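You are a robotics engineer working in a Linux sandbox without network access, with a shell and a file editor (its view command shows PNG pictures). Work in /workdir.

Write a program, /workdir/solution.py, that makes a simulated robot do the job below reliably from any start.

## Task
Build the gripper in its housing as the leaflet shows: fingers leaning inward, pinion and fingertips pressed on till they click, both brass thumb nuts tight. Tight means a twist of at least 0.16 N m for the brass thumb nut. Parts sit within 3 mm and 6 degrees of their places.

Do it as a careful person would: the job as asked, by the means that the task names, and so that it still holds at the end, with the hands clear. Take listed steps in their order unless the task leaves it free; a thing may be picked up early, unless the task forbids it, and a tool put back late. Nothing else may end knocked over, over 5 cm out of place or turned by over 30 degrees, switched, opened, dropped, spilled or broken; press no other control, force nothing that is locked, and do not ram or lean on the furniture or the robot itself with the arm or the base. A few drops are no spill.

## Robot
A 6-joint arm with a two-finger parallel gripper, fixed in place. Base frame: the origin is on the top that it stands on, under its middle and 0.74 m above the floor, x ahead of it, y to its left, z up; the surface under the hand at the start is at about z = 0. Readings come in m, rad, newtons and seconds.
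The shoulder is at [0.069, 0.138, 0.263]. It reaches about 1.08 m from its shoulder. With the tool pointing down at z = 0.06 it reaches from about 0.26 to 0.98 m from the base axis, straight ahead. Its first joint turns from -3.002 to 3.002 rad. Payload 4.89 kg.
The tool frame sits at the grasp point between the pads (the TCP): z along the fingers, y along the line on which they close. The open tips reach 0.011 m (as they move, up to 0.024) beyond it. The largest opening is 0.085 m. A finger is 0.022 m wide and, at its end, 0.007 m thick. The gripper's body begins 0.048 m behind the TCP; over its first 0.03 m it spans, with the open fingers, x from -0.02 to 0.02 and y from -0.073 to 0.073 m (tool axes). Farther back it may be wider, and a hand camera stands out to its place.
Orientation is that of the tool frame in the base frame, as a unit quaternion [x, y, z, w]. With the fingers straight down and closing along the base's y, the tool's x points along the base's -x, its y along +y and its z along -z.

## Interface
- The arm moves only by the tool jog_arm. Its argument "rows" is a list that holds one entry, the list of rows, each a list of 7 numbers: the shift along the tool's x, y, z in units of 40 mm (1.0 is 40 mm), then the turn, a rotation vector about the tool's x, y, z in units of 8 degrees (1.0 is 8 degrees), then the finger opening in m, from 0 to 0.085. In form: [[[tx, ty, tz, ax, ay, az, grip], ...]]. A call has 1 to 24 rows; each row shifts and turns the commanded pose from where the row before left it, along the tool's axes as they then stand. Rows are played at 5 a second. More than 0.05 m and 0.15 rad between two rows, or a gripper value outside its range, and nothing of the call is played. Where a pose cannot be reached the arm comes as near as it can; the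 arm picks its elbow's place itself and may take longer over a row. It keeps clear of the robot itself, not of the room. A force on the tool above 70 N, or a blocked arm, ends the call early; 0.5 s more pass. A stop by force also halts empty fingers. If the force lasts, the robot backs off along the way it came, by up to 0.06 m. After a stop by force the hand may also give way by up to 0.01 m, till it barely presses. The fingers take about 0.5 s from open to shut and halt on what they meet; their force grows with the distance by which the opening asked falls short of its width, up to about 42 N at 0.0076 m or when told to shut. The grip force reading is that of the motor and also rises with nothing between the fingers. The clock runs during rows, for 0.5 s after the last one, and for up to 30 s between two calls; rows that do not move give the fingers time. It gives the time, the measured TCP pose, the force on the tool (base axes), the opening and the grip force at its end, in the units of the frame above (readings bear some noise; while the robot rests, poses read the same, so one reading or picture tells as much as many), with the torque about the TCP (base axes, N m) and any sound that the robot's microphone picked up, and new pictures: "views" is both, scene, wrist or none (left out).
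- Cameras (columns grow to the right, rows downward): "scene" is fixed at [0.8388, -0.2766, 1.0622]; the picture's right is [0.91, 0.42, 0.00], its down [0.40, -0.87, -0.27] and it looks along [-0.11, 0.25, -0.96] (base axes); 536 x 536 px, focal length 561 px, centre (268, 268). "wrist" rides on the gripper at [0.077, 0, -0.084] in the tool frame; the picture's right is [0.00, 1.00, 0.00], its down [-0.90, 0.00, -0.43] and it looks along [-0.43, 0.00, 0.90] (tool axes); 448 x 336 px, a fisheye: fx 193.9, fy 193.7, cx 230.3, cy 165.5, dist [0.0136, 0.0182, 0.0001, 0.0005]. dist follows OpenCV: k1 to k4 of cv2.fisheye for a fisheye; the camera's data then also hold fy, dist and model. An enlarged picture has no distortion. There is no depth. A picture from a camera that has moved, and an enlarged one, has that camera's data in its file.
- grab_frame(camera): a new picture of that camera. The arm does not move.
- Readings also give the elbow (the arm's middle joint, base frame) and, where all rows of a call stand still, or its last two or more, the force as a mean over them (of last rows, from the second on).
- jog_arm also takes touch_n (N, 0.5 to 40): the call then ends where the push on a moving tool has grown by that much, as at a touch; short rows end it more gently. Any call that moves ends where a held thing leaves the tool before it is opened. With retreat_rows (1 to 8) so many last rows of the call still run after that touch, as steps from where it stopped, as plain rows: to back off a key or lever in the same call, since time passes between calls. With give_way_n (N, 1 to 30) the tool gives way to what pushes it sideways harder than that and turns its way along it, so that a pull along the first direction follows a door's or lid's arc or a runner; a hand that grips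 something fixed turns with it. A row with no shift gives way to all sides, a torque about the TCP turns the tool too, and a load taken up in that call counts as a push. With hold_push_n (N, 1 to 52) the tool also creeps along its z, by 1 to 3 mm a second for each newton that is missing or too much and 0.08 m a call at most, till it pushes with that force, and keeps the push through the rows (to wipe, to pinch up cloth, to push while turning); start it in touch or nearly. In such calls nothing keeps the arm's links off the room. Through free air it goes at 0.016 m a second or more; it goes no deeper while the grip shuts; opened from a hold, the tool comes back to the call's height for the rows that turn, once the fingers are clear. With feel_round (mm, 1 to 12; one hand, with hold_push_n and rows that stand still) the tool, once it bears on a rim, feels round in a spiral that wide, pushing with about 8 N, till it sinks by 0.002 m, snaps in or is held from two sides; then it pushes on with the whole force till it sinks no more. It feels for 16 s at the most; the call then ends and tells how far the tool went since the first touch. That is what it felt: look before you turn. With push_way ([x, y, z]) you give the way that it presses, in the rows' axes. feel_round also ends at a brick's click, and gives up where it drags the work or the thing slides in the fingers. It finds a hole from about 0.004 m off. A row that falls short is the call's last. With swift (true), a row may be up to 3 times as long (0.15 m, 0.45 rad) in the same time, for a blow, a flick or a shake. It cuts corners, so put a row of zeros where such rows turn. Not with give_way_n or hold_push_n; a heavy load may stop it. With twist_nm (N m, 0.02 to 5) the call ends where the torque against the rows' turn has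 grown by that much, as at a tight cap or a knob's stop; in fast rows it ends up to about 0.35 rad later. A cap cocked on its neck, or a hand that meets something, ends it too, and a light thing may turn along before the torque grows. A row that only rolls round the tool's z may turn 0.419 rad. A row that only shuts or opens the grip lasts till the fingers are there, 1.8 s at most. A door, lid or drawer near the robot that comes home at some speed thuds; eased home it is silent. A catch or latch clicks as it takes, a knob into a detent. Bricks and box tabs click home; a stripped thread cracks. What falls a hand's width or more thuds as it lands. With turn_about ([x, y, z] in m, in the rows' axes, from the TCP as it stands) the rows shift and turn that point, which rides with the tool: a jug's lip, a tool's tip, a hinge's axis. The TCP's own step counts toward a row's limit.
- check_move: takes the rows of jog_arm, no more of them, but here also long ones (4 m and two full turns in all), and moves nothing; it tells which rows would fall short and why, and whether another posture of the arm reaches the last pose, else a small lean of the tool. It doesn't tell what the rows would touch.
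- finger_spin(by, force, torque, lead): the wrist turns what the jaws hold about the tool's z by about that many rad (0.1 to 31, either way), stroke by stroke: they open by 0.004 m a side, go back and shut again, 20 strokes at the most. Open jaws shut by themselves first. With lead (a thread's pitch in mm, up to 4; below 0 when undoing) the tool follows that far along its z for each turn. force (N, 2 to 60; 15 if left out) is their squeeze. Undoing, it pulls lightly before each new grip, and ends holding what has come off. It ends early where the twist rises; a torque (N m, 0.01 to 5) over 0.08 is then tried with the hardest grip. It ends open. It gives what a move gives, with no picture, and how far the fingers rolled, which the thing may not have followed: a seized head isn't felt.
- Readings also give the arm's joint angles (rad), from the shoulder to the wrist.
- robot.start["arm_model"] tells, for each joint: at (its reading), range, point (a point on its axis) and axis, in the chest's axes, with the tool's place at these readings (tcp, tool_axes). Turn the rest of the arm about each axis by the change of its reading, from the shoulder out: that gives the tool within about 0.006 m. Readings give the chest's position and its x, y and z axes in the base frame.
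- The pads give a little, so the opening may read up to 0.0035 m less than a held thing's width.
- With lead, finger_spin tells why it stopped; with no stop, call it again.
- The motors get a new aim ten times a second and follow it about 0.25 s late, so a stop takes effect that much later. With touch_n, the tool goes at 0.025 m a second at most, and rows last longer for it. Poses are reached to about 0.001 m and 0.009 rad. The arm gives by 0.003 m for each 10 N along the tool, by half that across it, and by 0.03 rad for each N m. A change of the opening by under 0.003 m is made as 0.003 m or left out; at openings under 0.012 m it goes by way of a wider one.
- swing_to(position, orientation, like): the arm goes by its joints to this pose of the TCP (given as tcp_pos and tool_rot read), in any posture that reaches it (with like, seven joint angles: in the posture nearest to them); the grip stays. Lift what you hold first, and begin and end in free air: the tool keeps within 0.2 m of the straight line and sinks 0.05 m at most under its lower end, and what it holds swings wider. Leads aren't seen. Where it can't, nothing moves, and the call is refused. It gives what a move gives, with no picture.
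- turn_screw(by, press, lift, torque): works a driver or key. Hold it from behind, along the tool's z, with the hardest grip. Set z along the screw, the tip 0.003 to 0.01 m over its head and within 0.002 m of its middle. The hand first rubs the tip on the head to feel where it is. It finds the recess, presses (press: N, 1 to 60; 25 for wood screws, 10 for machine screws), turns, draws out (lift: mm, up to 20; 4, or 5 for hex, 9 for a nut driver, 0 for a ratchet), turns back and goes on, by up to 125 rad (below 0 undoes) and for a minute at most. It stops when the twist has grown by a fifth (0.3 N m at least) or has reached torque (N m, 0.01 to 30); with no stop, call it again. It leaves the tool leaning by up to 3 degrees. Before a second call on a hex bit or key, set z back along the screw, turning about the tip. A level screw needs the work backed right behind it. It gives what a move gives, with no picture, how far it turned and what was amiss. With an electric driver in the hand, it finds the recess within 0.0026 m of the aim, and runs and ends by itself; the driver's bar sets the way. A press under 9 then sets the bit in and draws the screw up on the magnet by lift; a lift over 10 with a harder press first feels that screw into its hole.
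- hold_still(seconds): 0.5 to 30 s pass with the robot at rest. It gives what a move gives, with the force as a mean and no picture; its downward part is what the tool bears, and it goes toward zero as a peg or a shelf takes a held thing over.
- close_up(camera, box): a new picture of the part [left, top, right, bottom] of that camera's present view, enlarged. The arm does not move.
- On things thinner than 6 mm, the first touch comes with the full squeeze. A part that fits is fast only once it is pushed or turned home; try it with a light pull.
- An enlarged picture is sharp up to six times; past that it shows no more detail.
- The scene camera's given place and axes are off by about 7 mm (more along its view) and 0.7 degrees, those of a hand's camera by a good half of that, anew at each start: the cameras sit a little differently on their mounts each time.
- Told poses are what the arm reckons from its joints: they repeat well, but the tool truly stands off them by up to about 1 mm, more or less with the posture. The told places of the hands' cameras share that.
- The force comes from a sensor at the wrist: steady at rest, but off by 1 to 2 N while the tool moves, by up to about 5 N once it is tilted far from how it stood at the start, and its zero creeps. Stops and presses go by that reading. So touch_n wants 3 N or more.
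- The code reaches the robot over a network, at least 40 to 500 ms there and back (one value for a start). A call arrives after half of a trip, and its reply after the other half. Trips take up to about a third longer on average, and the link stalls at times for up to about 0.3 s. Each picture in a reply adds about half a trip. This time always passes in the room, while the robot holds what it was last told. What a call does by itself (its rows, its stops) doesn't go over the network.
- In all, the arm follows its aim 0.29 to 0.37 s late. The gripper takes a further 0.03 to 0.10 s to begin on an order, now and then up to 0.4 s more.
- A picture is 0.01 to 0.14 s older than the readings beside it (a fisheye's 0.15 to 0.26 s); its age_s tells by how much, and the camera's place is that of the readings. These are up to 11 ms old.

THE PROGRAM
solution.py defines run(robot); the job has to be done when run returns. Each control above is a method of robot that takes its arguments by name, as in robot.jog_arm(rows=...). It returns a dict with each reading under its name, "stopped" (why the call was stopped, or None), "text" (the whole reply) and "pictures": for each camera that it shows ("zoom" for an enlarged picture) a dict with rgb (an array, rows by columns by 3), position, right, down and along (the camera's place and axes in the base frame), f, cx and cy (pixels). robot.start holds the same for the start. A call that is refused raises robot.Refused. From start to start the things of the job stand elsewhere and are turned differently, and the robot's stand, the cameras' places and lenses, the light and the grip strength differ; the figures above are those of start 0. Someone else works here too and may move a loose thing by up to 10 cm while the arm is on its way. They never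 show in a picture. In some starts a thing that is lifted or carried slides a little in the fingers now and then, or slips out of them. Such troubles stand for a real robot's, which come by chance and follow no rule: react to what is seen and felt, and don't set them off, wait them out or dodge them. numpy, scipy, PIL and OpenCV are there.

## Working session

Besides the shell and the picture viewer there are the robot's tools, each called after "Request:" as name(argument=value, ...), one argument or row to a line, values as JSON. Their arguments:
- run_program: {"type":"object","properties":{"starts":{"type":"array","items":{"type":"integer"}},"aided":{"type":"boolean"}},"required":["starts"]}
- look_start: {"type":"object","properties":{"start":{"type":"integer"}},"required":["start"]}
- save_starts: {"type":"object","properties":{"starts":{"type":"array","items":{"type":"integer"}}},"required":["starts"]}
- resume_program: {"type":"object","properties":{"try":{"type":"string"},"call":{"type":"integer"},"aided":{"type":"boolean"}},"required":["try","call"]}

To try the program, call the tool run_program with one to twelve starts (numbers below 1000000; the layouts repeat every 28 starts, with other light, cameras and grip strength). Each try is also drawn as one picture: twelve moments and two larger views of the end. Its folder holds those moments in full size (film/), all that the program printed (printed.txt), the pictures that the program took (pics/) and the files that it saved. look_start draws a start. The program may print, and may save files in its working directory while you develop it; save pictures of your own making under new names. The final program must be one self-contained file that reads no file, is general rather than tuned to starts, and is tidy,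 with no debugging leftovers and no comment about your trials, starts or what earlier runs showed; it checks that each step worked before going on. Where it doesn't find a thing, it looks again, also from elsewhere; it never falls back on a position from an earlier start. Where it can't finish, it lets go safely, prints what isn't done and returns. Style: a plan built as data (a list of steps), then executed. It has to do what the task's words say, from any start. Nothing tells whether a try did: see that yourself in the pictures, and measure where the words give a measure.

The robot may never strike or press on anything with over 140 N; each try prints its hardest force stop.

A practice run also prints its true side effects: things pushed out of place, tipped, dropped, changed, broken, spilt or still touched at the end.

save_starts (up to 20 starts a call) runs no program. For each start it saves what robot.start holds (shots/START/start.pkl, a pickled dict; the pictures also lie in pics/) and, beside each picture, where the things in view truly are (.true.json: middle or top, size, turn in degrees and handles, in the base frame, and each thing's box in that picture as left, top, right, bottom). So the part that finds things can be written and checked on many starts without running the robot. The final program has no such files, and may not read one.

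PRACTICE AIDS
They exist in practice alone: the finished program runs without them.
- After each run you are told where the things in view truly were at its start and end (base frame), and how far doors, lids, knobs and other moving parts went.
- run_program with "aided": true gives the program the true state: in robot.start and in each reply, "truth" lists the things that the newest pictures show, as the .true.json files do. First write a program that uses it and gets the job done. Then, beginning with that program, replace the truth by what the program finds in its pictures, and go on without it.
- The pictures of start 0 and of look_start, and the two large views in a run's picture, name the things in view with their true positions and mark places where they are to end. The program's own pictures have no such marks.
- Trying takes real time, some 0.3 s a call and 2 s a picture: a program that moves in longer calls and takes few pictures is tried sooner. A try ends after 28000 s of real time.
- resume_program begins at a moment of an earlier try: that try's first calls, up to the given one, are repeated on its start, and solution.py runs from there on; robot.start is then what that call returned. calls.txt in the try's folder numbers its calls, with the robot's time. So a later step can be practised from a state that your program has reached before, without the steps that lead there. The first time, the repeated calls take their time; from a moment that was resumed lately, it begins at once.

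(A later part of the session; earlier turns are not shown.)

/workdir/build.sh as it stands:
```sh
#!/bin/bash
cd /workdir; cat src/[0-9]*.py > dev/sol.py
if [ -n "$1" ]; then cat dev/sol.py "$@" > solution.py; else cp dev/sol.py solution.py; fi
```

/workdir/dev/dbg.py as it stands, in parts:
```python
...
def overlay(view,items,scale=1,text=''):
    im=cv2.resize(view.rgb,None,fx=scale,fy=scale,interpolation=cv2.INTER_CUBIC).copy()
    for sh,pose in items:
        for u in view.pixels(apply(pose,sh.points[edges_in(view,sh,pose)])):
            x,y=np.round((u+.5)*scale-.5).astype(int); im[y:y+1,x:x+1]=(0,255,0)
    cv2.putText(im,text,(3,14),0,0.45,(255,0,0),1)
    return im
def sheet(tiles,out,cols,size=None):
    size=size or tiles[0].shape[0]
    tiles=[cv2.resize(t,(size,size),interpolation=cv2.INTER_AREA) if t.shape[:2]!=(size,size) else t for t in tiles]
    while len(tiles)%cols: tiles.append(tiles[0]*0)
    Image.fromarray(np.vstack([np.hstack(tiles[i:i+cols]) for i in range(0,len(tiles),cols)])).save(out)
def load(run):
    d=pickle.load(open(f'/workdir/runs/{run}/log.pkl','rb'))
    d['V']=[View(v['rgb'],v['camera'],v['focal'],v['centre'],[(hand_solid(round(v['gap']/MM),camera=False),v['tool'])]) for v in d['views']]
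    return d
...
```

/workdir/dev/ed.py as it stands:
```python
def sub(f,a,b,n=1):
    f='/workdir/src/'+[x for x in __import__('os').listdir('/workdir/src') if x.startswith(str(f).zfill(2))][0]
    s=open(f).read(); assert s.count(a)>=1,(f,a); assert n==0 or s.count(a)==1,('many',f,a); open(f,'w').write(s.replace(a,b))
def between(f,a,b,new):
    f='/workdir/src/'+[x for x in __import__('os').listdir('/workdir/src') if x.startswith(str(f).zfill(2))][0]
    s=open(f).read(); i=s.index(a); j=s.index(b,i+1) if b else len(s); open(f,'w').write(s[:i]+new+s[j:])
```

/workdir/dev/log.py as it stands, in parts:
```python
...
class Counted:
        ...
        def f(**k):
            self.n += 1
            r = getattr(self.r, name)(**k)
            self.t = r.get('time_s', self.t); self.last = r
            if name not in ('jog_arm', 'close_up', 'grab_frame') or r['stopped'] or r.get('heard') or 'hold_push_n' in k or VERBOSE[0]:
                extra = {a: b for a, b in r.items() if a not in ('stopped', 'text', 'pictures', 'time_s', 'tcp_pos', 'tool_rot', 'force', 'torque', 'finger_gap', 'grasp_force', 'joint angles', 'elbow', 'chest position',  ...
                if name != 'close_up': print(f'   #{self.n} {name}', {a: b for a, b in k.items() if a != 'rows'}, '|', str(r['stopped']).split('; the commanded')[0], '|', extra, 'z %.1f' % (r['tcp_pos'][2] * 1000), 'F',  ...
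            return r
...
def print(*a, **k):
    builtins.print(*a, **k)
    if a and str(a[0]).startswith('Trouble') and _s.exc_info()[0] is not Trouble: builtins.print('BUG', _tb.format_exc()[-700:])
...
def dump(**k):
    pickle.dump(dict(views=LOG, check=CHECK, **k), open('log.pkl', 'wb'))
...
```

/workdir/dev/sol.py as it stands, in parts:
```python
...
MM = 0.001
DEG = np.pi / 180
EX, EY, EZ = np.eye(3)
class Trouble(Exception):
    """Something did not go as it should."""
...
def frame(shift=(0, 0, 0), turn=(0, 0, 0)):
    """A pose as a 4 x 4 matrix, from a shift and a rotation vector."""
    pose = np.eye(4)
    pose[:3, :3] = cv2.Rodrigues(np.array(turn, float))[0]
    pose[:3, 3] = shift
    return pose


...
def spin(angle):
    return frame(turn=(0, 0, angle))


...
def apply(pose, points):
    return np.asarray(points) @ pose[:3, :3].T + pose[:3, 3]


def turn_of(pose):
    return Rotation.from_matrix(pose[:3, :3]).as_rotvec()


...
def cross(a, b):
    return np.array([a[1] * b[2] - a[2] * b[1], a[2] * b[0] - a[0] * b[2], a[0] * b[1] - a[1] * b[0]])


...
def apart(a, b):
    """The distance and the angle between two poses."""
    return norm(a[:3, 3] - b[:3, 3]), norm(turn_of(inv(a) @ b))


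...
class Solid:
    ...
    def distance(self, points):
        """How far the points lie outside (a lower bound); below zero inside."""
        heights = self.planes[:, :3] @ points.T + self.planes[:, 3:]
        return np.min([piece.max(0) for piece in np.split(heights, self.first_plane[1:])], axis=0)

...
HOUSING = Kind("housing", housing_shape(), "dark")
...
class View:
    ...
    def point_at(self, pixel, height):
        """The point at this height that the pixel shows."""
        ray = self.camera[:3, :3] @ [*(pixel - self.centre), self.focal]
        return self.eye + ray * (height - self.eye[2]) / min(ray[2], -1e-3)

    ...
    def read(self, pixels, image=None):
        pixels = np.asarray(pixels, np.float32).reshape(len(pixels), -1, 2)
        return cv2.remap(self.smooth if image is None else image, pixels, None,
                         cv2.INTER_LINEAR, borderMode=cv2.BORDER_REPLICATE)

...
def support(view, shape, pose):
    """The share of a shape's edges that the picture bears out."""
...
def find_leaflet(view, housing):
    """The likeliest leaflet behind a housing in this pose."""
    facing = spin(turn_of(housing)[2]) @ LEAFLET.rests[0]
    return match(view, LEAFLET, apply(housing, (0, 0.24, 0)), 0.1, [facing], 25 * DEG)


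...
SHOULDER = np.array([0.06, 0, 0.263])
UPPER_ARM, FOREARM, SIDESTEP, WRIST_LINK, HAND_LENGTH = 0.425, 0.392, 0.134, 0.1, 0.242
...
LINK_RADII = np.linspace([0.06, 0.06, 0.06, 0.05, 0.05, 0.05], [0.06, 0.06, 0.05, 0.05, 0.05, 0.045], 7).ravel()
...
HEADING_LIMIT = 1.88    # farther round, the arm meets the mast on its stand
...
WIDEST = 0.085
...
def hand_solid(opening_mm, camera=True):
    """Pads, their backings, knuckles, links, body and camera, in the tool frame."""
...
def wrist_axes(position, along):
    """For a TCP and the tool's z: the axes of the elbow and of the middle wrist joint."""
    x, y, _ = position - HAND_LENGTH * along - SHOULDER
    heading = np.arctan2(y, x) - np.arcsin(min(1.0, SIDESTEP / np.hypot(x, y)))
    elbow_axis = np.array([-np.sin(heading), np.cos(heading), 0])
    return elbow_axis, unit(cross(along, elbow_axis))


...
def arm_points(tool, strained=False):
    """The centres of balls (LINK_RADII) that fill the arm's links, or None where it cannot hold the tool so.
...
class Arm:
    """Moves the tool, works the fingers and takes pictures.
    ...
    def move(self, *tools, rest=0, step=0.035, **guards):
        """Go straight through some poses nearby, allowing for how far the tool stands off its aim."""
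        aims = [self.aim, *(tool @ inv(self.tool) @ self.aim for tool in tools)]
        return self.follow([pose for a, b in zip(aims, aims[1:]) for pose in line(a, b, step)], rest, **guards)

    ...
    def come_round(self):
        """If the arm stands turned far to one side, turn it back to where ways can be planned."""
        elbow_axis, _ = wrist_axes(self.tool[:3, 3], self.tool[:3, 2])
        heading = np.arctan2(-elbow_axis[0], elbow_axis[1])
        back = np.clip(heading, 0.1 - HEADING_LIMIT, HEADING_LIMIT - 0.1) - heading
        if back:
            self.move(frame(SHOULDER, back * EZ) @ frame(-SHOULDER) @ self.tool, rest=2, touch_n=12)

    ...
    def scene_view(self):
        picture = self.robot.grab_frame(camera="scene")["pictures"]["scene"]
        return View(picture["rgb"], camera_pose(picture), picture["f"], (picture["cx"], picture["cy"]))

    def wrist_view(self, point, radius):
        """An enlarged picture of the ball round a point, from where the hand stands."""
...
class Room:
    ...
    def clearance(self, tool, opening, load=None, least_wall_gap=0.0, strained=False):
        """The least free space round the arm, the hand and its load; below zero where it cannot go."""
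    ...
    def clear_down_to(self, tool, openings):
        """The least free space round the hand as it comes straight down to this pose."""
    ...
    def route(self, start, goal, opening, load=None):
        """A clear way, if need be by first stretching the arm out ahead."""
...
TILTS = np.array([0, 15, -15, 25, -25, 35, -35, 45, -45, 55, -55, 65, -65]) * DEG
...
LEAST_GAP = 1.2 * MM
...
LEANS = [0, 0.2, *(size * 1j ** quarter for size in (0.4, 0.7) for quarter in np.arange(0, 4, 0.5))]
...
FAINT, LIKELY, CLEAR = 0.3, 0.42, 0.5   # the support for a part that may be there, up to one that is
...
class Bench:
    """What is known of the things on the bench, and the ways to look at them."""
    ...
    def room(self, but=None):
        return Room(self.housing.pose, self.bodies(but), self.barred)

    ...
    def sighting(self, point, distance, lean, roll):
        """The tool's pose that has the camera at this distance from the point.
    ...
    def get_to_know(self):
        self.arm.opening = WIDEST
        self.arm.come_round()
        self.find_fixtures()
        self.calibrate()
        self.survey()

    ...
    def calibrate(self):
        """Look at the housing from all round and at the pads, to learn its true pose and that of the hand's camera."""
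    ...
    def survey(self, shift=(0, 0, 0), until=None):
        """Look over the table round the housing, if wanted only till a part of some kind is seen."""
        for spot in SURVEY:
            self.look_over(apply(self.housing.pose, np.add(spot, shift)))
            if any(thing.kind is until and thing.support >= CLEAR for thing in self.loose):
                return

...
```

View /workdir/runs/066_start138/film.png

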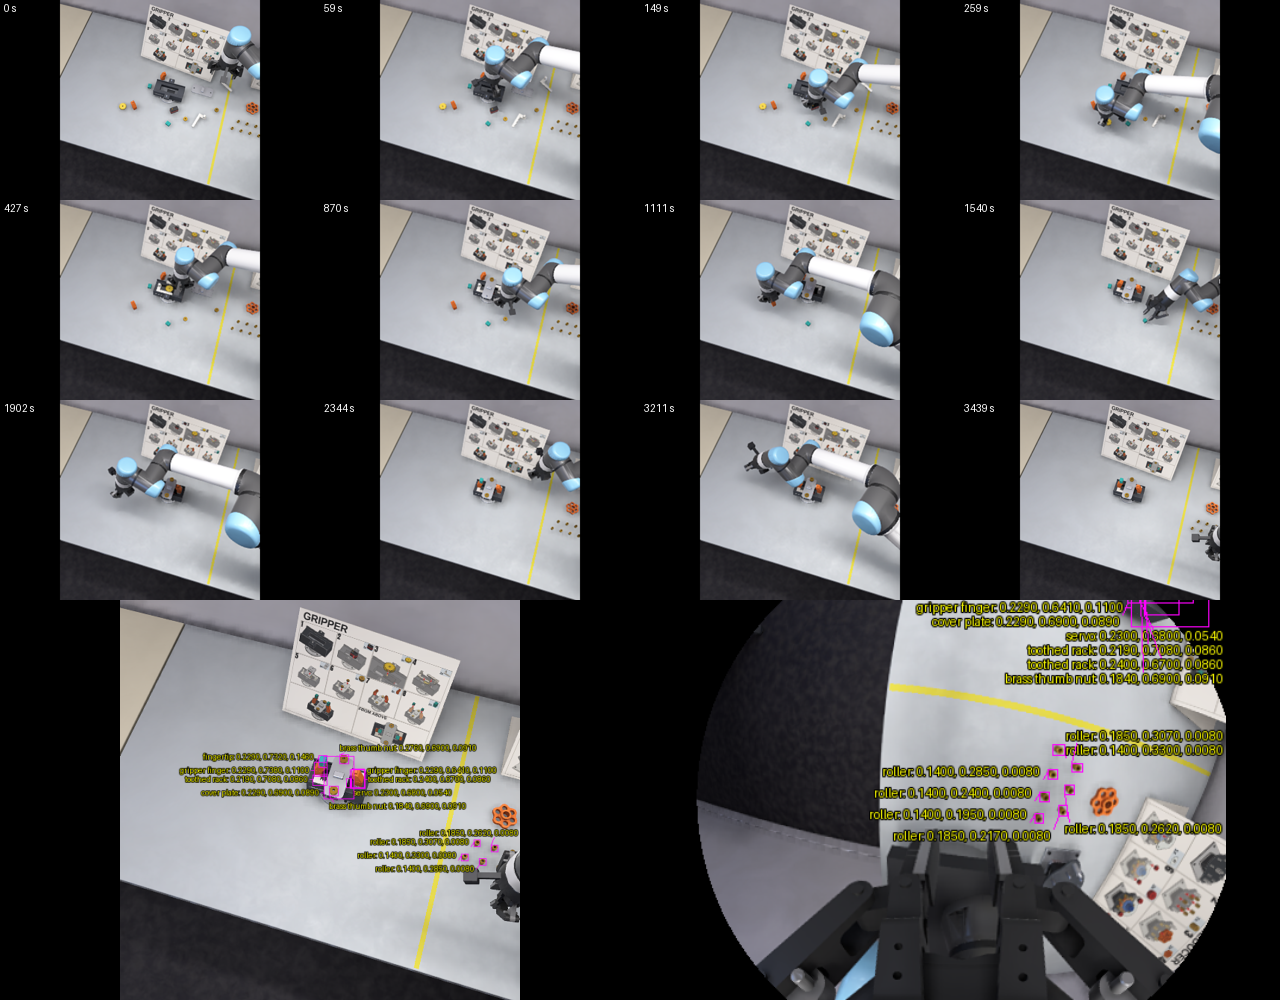

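```bash
cd /workdir/dev && python - <<'EOF'
from dbg import *
d=load('066_start138'); H=d['H']
ids=[221,239,240,241,383,384,385,387]
for i in ids+[222,223,224,225,226,227,228,229,230,231,232,233,234,235,236,237,238]:
    m=d['views'][i]; print(i,m['tag'][:14],(apply(inv(H),m['camera'][:3,3])/MM).round(),end='; ')
sheet([overlay(d['V'][i],[],1,str(i)) for i in ids],'/tmp/m.png',4,330)
EOF
sed -n '/== second finger call/,/== first fingertip/p' ../runs/066_start138/full.txt | cut -c1-170 | head -24
```

```text
221 look_over<reco [-163.   19.  265.]; 239 study< [-14.  62. 237.]; 240 study< [-137.  119.  208.]; 241 study< [111. 102. 160.]; 383 study< [-85.  70. 240.]; 384 study< [-53. 155. 208.]; 385 study< [-165.   87.  204.]; 387 inspect< [-66. 123. 191.]; 222 spots_on_housi [ -1.  -7. 335.]; 223 look_over<surv [-276.  -67.  264.]; 224 look_over<surv [-165.  -59.  270.]; 225 look_over<surv [-42. -83. 265.]; 226 look_over<surv [165. -52. 270.]; 227 look_over<surv [280. -33. 266.]; 228 look_over<surv [332. 130. 271.]; 229 look_over<surv [164. 125. 270.]; 230 look_over<surv [ -1. 122. 270.]; 231 look_over<surv [-167.  120.  270.]; 232 look_over<surv [-281.  104.  264.]; 233 look_over<surv [-275. -237.  264.]; 234 look_over<surv [-163. -240.  270.]; 235 look_over<surv [   2. -237.  270.]; 236 look_over<surv [ 166. -232.  270.]; 237 look_over<surv [ 277. -237.  265.]; 238 spots_on_housi [ -1.  -7. 335.]; == second finger call 360 t 1149.1 cpu 229
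   inspect finger q 0.76 -> 0.81 [315. 747.  32.] up 1.00 pic 156
   #368 jog_arm {} | stopped in row 3: the held thing left the tool | {} z 132.4 F [0.1, 0.1, 0.6] gap 4.0
Trouble: the finger did not come up.
   inspect finger q 0.85 -> 0.86 [379. 689.  11.] up -0.38 pic 161
   #381 jog_arm {'touch_n': 8} | stopped in row 2: the force on the tool changed by as much as was asked | {} z 49.1 F [0.9, 0.3, 1.2] gap 30.1
Trouble: the hand met something on its way to the finger.
   inspect finger q 0.96 -> 0.85 [378. 689.  11.] up -0.38 pic 165
   #393 jog_arm {'touch_n': 8} | stopped in row 2: the force on the tool changed by as much as was asked | {} z 42.4 F [0.3, 0.5, 1.3] gap 30.1
Trouble: the hand met something on its way to the finger.
   inspect finger q 0.83 -> 0.82 [378. 689.  11.] up -0.38 pic 169
   took w19 tilt 0 [-0.05 -0.    0.18 -0.   -0.    0.04] q 0.97 gap 18.9 pic 171
   #409 jog_arm {} | stopped in row 11: the held thing left the tool | {'mean force': [-0.21, -0.02, 0.87]} z 115.6 F [0.6, 0.9, 1.0] gap 11.2
Trouble: the arm stopped on its way: stopped in row 11: the held thing left the tool; the commanded pose is now the measured one.
   inspect finger q 0.75 -> 0.87 [276. 462.  12.] up 0.18 pic 175
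   took w19 tilt 45 [-0.36  0.   -0.24  0.    0.   -0.  ] q 0.90 gap 19.2 pic 177
   #431 jog_arm {'touch_n': 3} | stopped in row 7: the force on the tool changed by as much as was asked | {} z 60.0 F [0.9, 1.3, 2.3] gap 19.2
   inspect finger q 0.75 -> 0.76 [259. 419.  32.] up 1.00 pic 181
   took w19 tilt 0 [ 0.34 -0.09 -0.09 -0.    0.   -0.01] q 0.84 gap 18.9 pic 183
   tracked second rack [-0.11  0.12  0.24] pic 185
   tracked second rack [-0.11  0.12  0.24] pic 187
   lined [-0.26  0.29 27.57  0.07  0.24  0.09] seen [-0.04  0.09  0.13] pic 189
   #454 jog_arm {'touch_n': 4} | stopped in row 16: the force on the tool changed by as much as was asked | {} z 139.8 F [0.8, 0.8, 1.2] gap 19.2
   entered [ 0.65 -0.02 -0.43  0.2  -0.35  0.2 ]
```

View /tmp/m.png

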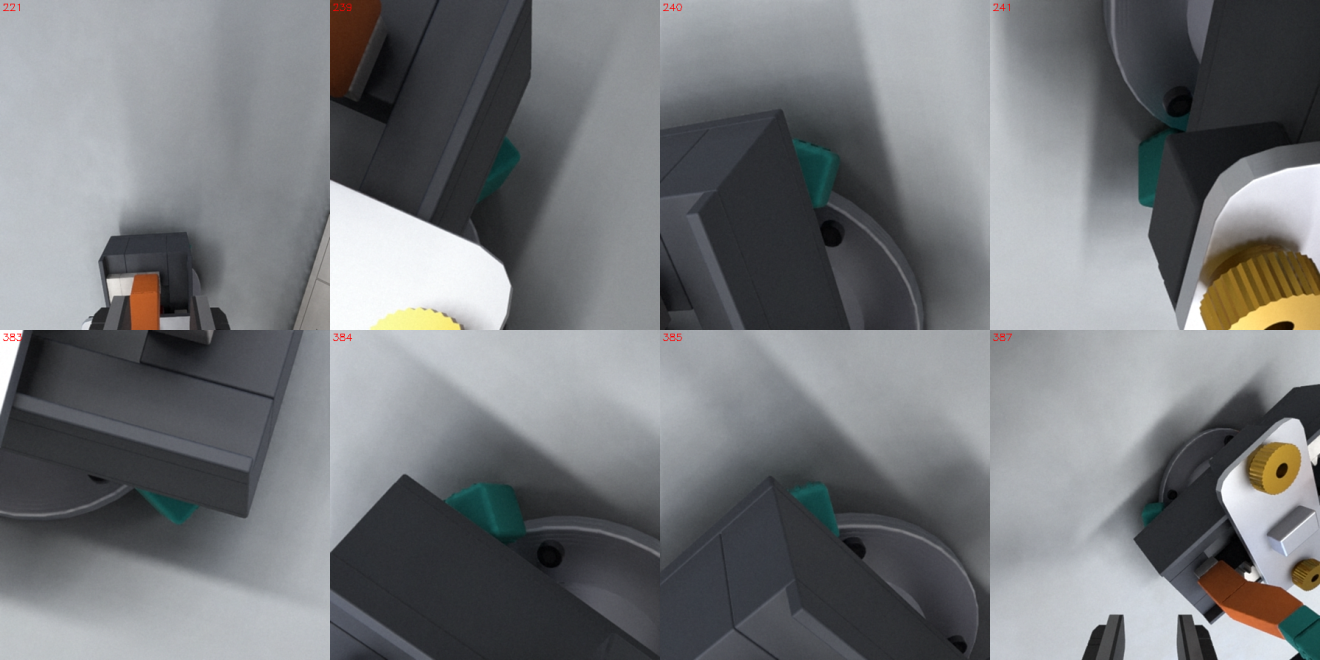

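```bash
cd /workdir/dev && cat > /tmp/e1.py <<'EOF'
from ed import *
between(50,"    def come_round(self):","    def set_fingers",'''    def swing_by(self, turn):
        """Turn the arm about its shoulder; it ends within the range in which ways can be planned."""
        elbow_axis, _ = wrist_axes(self.tool[:3, 3], self.tool[:3, 2])
        heading = np.arctan2(-elbow_axis[0], elbow_axis[1])
        turn = np.clip(heading + turn, 0.1 - HEADING_LIMIT, HEADING_LIMIT - 0.1) - heading
        if turn:
            self.move(frame(SHOULDER, turn * EZ) @ frame(-SHOULDER) @ self.tool, rest=2, touch_n=12)

''')
between(70,"    def get_to_know(self):","    def calibrate(self):",'''    def get_to_know(self):
        self.arm.opening = WIDEST
        self.find_fixtures()
        self.arm.swing_by(0)
        self.calibrate()
        self.survey()

    def wide_views(self):
        """Pictures of the bench from both cameras; for further ones the arm swings to either side."""
        for turn in (0.4, -0.8, 0.4):
            scene = self.arm.scene_view()
            yield scene
            yield self.arm.wrist_view(scene.point_at(scene.centre, 0), 0.5)
            self.arm.swing_by(turn)

    def find_fixtures(self):
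        """Find the housing and the leaflet behind it."""
        for housing, view in map(find_housing, self.wide_views()):
            if housing.support >= 0.47:
                ways = [(pose, find_leaflet(view, pose)) for pose in (housing.pose, housing.pose @ spin(np.pi))]
                merits = [support(view, HOUSING.shape, pose) + leaflet.support for pose, leaflet in ways]
                housing.pose, leaflet = ways[np.argmax(merits)]
                if leaflet.support > FAINT / 2:
                    self.housing, self.leaflet = housing, leaflet
                    return
        raise Trouble("the housing and its leaflet are not to be seen")

''')
EOF
python -c "exec(open('/tmp/e1.py').read())"; cat > probe.py <<'EOF'


import pickle, time
def run(robot):
    b = Bench(Arm(robot)); a = b.arm; a.opening = WIDEST; b.find_fixtures(); a.swing_by(0); room = b.room(); H = b.housing.pose
    rng = np.random.default_rng(1); out = []
    while len(out) < 330:
        p = apply(H, (rng.uniform(-0.5, 0.45), rng.uniform(-0.36, 0.25), 0))
        if rng.random() < 0.6:
            t = b.sighting(p, rng.choice([0.2, 0.27, 0.37]), LEANS[rng.integers(len(LEANS))], rng.uniform(-2.8, 2.8))
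            if room.clearance(t, 0.03) < 0.015: continue
        else:
            t = frame(p + 0.03 * EZ, rng.uniform(0, 7) * EZ) @ frame(turn=(np.pi + rng.choice(TILTS)) * EY)
            if room.clear_down_to(t, [0.03]) < LEAST_GAP: continue
        if norm((t[:3, 3] - HAND_LENGTH * t[:3, 2] - SHOULDER)[:2]) > 0.46 and norm((t[:3, 3] - SHOULDER)[:2]) > 0.42: continue
        r = room.route(a.aim, t, 0.03)
        if r is None: continue
        r = [p for p, q in zip(r, [a.aim] + r) if max(apart(p, q)) > 1e-5]
        ps = [a.aim] + [r[i] for i in np.unique(np.linspace(0, len(r) - 1, 24).round().astype(int))]
        rows = [np.r_[(inv(u) @ v)[:3, 3] / 0.04, turn_of(inv(u) @ v) / (8 * DEG), 0.085].tolist() for u, v in zip(ps, ps[1:])]
        try: rep = robot.check_move(rows=[rows]); txt = rep['text']
        except robot.Refused as e: txt = 'REFUSED ' + str(e)
        out.append((ps, txt))
    pickle.dump(out, open('probe.pkl', 'wb')); print(len(out))
EOF
cd ..; ./build.sh dev/probe.py; python dev/lint.py
```

```text
stored only set()
unknown attr set()
long [] lines 2278
```

Request:
run_program(
  starts=[138],
)

```text
start 138: the program ran to its end; ended at 162 s after 331 calls; force stops 0; side effects: none; picture: runs/067_start138/film.png
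truly, at the start (base frame, m): servo middle [0.147, 0.639, 0.022], turned -52.0 degrees; toothed rack middle [0.378, 0.399, 0.016], turned -122.0 degrees; gripper finger middle [0.108, 0.845, 0.032], turned 48.0 degrees; toothed rack middle [0.127, 0.5, 0.016], turned 165.0 degrees; gripper finger middle [0.315, 0.747, 0.032], turned -52.0 degrees; cover plate middle [0.305, 0.524, 0.009], turned -2.0 degrees; pinion middle [0.094, 0.903, 0.005], turned 26.0 degrees; fingertip middle [0.246, 0.803, 0.008], turned 5.0 degrees; fingertip middle [0.07, 0.648, 0.008], turned -113.0 degrees; brass thumb nut middle [0.12, 0.57, 0.007], turned -84.0 degrees; brass thumb nut middle [0.214, 0.427, 0.007], turned -176.0 degrees; roller middle [0.185, 0.307, 0.008], turned -90.0 degrees; roller middle [0.14, 0.33, 0.008], turned -90.0 degrees; lobed disc middle [0.28, 0.25, 0.01], turned -78.0 degrees; roller middle [0.185, 0.262, 0.008], turned -90.0 degrees; roller middle [0.14, 0.285, 0.008], turned -90.0 degrees
truly, at the end (base frame, m): servo middle [0.147, 0.639, 0.022], turned -52.0 degrees; toothed rack middle [0.378, 0.399, 0.016], turned -122.0 degrees; gripper finger middle [0.108, 0.845, 0.032], turned 48.0 degrees; toothed rack middle [0.127, 0.5, 0.016], turned 165.0 degrees; gripper finger middle [0.315, 0.747, 0.032], turned -52.0 degrees; cover plate middle [0.305, 0.524, 0.009], turned -2.0 degrees; pinion middle [0.094, 0.903, 0.005], turned 26.0 degrees; fingertip middle [0.246, 0.803, 0.008], turned 5.0 degrees; fingertip middle [0.07, 0.648, 0.008], turned -113.0 degrees; brass thumb nut middle [0.12, 0.57, 0.007], turned -84.0 degrees; brass thumb nut middle [0.214, 0.427, 0.007], turned -176.0 degrees; roller middle [0.185, 0.307, 0.008], turned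 -90.0 degrees; roller middle [0.14, 0.33, 0.008], turned -90.0 degrees; lobed disc middle [0.28, 0.25, 0.01], turned -78.0 degrees; roller middle [0.185, 0.262, 0.008], turned -90.0 degrees; roller middle [0.14, 0.285, 0.008], turned -90.0 degrees
330
```

```bash
cd /workdir && ./build.sh dev/log.py; cd dev; python - <<'EOF'
from dbg import *
import re,glob,collections
out=pickle.load(open(sorted(glob.glob('../runs/*/probe.pkl'))[-1],'rb'))
c=collections.Counter(re.sub(r'[-0-9.]+','N',t)[:260] for _,t in out)
for k,v in c.most_common(8): print(v,repr(k))
print([t for _,t in out if 'short' in t and len(t)>120][:2])
EOF
```

```text
274 'every row is in reach'
5 "would fall short: row N, N (row N: the arm would meet the robot's body; short by N m and N rad; another posture of the arm reaches the last pose)"
5 "would fall short: row N (row N: the arm would meet the robot's body; short by N m and N rad; another posture of the arm reaches the last pose)"
4 "would fall short: row N, N, N (row N: the arm would meet the robot's body; short by N m and N rad; no clear posture reaches the last pose from here; it does with the tool turned by [N, N, N] rad about the base axes)"
4 "would fall short: row N, N, N (row N: the arm would meet the robot's body; short by N m and N rad; another posture of the arm reaches the last pose)"
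4 "would fall short: row N, N, N, N, N, N, N (row N: the arm would meet the robot's body; short by N m and N rad; no clear posture reaches the last pose from here; it does with the tool turned by [N, N, N] rad about the base axes)"
4 "would fall short: row N, N, N, N (row N: the arm would meet the robot's body; short by N m and N rad; another posture of the arm reaches the last pose)"
4 "would fall short: row N, N, N, N, N, N (row N: the arm would meet the robot's body; short by N m and N rad; no clear posture reaches the last pose from here; it does with the tool turned by [N, N, N] rad about the base axes)"
["would fall short: row 13, 14, 15 (row 13: the arm would meet the robot's body; short by 0.006 m and 0.087 rad; no clear posture reaches the last pose from here; it does with the tool turned by [0.052, 0.244, 0.105] rad about the base axes)", "would fall short: row 11 (row 11: the arm would meet the robot's body; short by 0.012 m and 0.122 rad; no clear posture reaches the last pose from here; it does with the tool turned by [-0.035, 0.262, 0.052] rad about the base axes)"]
```

```bash
cd /workdir/dev && cat > t59.py <<'EOF'
from dbg import *
import re,glob,collections
out=sum((pickle.load(open(f,'rb')) for f in sorted(glob.glob('../runs/*/probe.pkl'))),[])
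good,bad=[],[]; why=collections.Counter()
for ps,t in out:
    m=re.search(r'\(row (\d+): ([^;]*)',t)
    if not m: good+=ps[1::2]+ps[-1:]; continue
    k=int(m.group(1)); why[m.group(2)]+=1; good+=ps[1:k]; bad.append((ps[k],t))
print(why,len(good),len(bad))
def feats(tool):
    P=arm_points(tool,True)
    if P is None: return None
    P=P.reshape(7,6,3); R=LINK_RADII.reshape(7,6); hs=hand_solid(85)
    up=np.linspace(P[0,0],P[-1,0],20); fore=np.linspace(P[0,2],P[-1,2],20); col=np.linspace((0.06,0,0.1),(0.06,0,0.3),10); sh=np.linspace(SHOULDER,P[0,0],6)
    hd=lambda pts: hs.distance(apply(inv(tool),pts)).min()
    dd=lambda a,b: norm(a[:,None]-b,axis=2).min()
    ea,_=wrist_axes(tool[:3,3],tool[:3,2])
    return dict(span=norm(P[-1,2]-SHOULDER),hand_up=hd(up),hand_fore=hd(fore),hand_col=hd(col),w1_up=dd(P[:,3],up),w2_up=dd(P[:,4],up),w3_up=dd(P[:,5],up),w_col=dd(P[:,3:].reshape(-1,3),col),w3_fore=dd(P[:,5],fore),
      lean=np.arctan2((P[-1,0]-P[0,0])@cross(ea,EZ),(P[-1,0]-P[0,0])[2]),heading=np.arctan2(-ea[0],ea[1]),bend=np.arccos(tool[:3,2]@ea))
if __name__=='__main__':
    G=[f for f in map(feats,good) if f]; B=[f for f in (feats(p) for p,_ in bad) if f]
    for k in G[0]:
        g=np.array([f[k] for f in G]); b=np.array([f[k] for f in B]); print('%-9s good'%k,np.percentile(g,[0,0.5,2,10,100])*1000//1,'bad',np.percentile(b,[0,25,50,75,100])*1000//1)
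EOF
python t59.py
```

```text
Counter({"the arm would meet the robot's body": 56}) 3406 56
span      good [209. 222. 241. 290. 597.] bad [279. 313. 325. 341. 370.]
hand_up   good [ 40.  87. 108. 132. 372.] bad [ 43. 128. 184. 207. 270.]
hand_fore good [ 45.  49.  64.  82. 182.] bad [ 80. 102. 112. 122. 141.]
hand_col  good [ 90. 105. 118. 145. 415.] bad [101. 152. 194. 223. 330.]
w1_up     good [194. 205. 221. 260. 392.] bad [252. 278. 286. 297. 316.]
w2_up     good [164. 173. 191. 231. 364.] bad [217. 245. 253. 265. 288.]
w3_up     good [194. 228. 267. 325. 481.] bad [242. 360. 369. 376. 383.]
w_col     good [194. 213. 232. 274. 578.] bad [255. 288. 299. 314. 343.]
w3_fore   good [131. 140. 146. 155. 167.] bad [153. 164. 165. 167. 167.]
lean      good [-723. -525. -335. -218.  959.] bad [-650. -352. -322. -311. -287.]
heading   good [-430.   -4.  271.  592. 1878.] bad [-577.  820.  952. 1120. 1297.]
bend      good [ 460.  785.  887. 1214. 2452.] bad [ 936. 1389. 1486. 1570. 2037.]
```

```bash
cd /workdir && wc -l src/*.py && cat src/40_body.py
```

```text
    91 src/00_head.py
   222 src/10_shapes.py
   117 src/20_kinds.py
   448 src/30_vision.py
   100 src/40_body.py
    97 src/50_arm.py
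   141 src/60_room.py
   268 src/65_grips.py
   275 src/70_bench.py
    32 src/75_plan.py
   457 src/80_work.py
    30 src/90_run.py
  2278 total
# ---------------------------------------------------------------- the robot's body

SHOULDER = np.array([0.06, 0, 0.263])
UPPER_ARM, FOREARM, SIDESTEP, WRIST_LINK, HAND_LENGTH = 0.425, 0.392, 0.134, 0.1, 0.242
UPPER_ARM_SIDESTEP = 0.158
MOTOR_CAP = 0.035       # each link of the wrist reaches so far back past its joint, and its radius more
LINK_RADII = np.linspace([0.06, 0.06, 0.06, 0.05, 0.05, 0.05], [0.06, 0.06, 0.05, 0.05, 0.05, 0.045], 7).ravel()
ROLL_LIMIT = 3.0
HEADING_LIMIT = 1.88    # farther round, the arm meets the mast on its stand
BEND_LIMIT = 2.55       # with the wrist bent farther, the hand meets the forearm
WIDEST = 0.085


def finger_reach(opening):
    """How far beyond the TCP the fingers end; they swing forward as they close."""
    return (np.sqrt(57 ** 2 - (opening / MM / 2 - 6) ** 2) - 32.8) * MM


@lru_cache
def hand_solid(opening_mm, camera=True):
    """Pads, their backings, knuckles, links, body and camera, in the tool frame."""
    end = finger_reach(opening_mm * MM) / MM
    pieces = [box(-38, 38, -38, 38, -180, -86), box(-20, 20, -38, 38, -86, -50), box(-57, -32, -15, 15, -125, -86)]
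    if camera:
        pieces.append(box(38, 99, -15, 15, -125, -86))
    for s in (1, -1):
        face, back, knuckle = (s * (opening_mm / 2 + y) for y in (0, 6.5, 33))
        pieces += [box(-11, 11, face, back, end - 37.5, end - 2.5) + rect(-8.5, 8.5, face, back, end),
                   box(-7.5, 7.5, back, back + s * 6.5, end - 39, end - 14)
                   + rect(-7.5, 7.5, back, back + s * 4, end - 6),
                   box(-14, 14, face, knuckle, end - 60, end - 38) + rect(-14, 14, s * 20, s * 71, -70),
                   rect(-19.5, 19.5, face, face + s * 13, end - 40) + rect(-19.5, 19.5, 0, s * 25, -60),
                   box(-14, 14, 0, s * 71, -93, -66)]
    return Solid(pieces)


def wrist_axes(position, along):
    """For a TCP and the tool's z: the axes of the elbow and of the middle wrist joint."""
    x, y, _ = position - HAND_LENGTH * along - SHOULDER
    heading = np.arctan2(y, x) - np.arcsin(min(1.0, SIDESTEP / np.hypot(x, y)))
    elbow_axis = np.array([-np.sin(heading), np.cos(heading), 0])
    return elbow_axis, unit(cross(along, elbow_axis))


def rolled(position, along, roll):
    """The tool's pose with its last joint at this angle."""
    _, outward = wrist_axes(position, along)
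    return axes_frame(-outward, cross(outward, along), along, position) @ spin(roll)


def roll_of(tool):
    _, outward = wrist_axes(tool[:3, 3], tool[:3, 2])
    return np.arctan2(outward @ tool[:3, 1], -outward @ tool[:3, 0])


def tilt_of(pose):
    """The angle between a pose's z and the vertical, whichever way it points."""
    return np.arccos(min(1.0, abs(pose[2, 2])))


def arm_points(tool, strained=False):
    """The centres of balls (LINK_RADII) that fill the arm's links, or None where it cannot hold the tool so.

    Unless it may be strained, the arm keeps a little of its reach and of its last joint's range to spare.
    """
    elbow_axis, outward = wrist_axes(tool[:3, 3], tool[:3, 2])
    wrist = tool[:3, 3] - HAND_LENGTH * tool[:3, 2]
    bend = wrist - WRIST_LINK * outward
    span = bend - SIDESTEP * elbow_axis - SHOULDER
    length = norm(span)
    spare = 1 * MM if strained else 6 * MM
    if not 0.195 + spare < length < UPPER_ARM + FOREARM - spare or abs(roll_of(tool)) > ROLL_LIMIT - 10 * spare:
        return None
    if elbow_axis[1] < np.cos(HEADING_LIMIT) or tool[:3, 2] @ elbow_axis < np.cos(BEND_LIMIT):
        return None
    ahead = (UPPER_ARM ** 2 - FOREARM ** 2 + length ** 2) / (2 * length)
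    elbow = SHOULDER + (ahead * span + np.sqrt(UPPER_ARM ** 2 - ahead ** 2) * cross(span, elbow_axis)) / length
    aside, forearm_end = UPPER_ARM_SIDESTEP * elbow_axis, SHOULDER + span
    links = [(SHOULDER + aside, elbow + aside), (elbow + aside, elbow), (elbow, forearm_end),
             (forearm_end - MOTOR_CAP * elbow_axis, bend), (bend - MOTOR_CAP * outward, wrist),
             (wrist - MOTOR_CAP * tool[:3, 2], wrist + 0.06 * tool[:3, 2])]
    return np.linspace(*zip(*links), 7).reshape(-1, 3)


def line(start, end, step=0.035, turn=0.13):
    """Poses on the straight way between two, with the last joint kept within its range."""
    rolls, lean = (roll_of(start), roll_of(end)), swing(start[:3, 2], end[:3, 2])
    distance, angle = apart(start, end)
    if abs(rolls[1] - rolls[0]) > 1:
        angle = max(angle, abs(rolls[1] - rolls[0]))
    for count in range(int(max(distance / step, angle / turn)) + 1, 200, 2):
        poses = [rolled(start[:3, 3] + share * (end - start)[:3, 3],
                        frame(turn=share * lean)[:3, :3] @ start[:3, 2],
                        rolls[0] + share * (rolls[1] - rolls[0]))
                 for share in np.linspace(0, 1, count + 1)]
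        if all(apart(a, b)[1] < 0.145 for a, b in zip(poses, poses[1:])):
            break
    return poses[1:]
```

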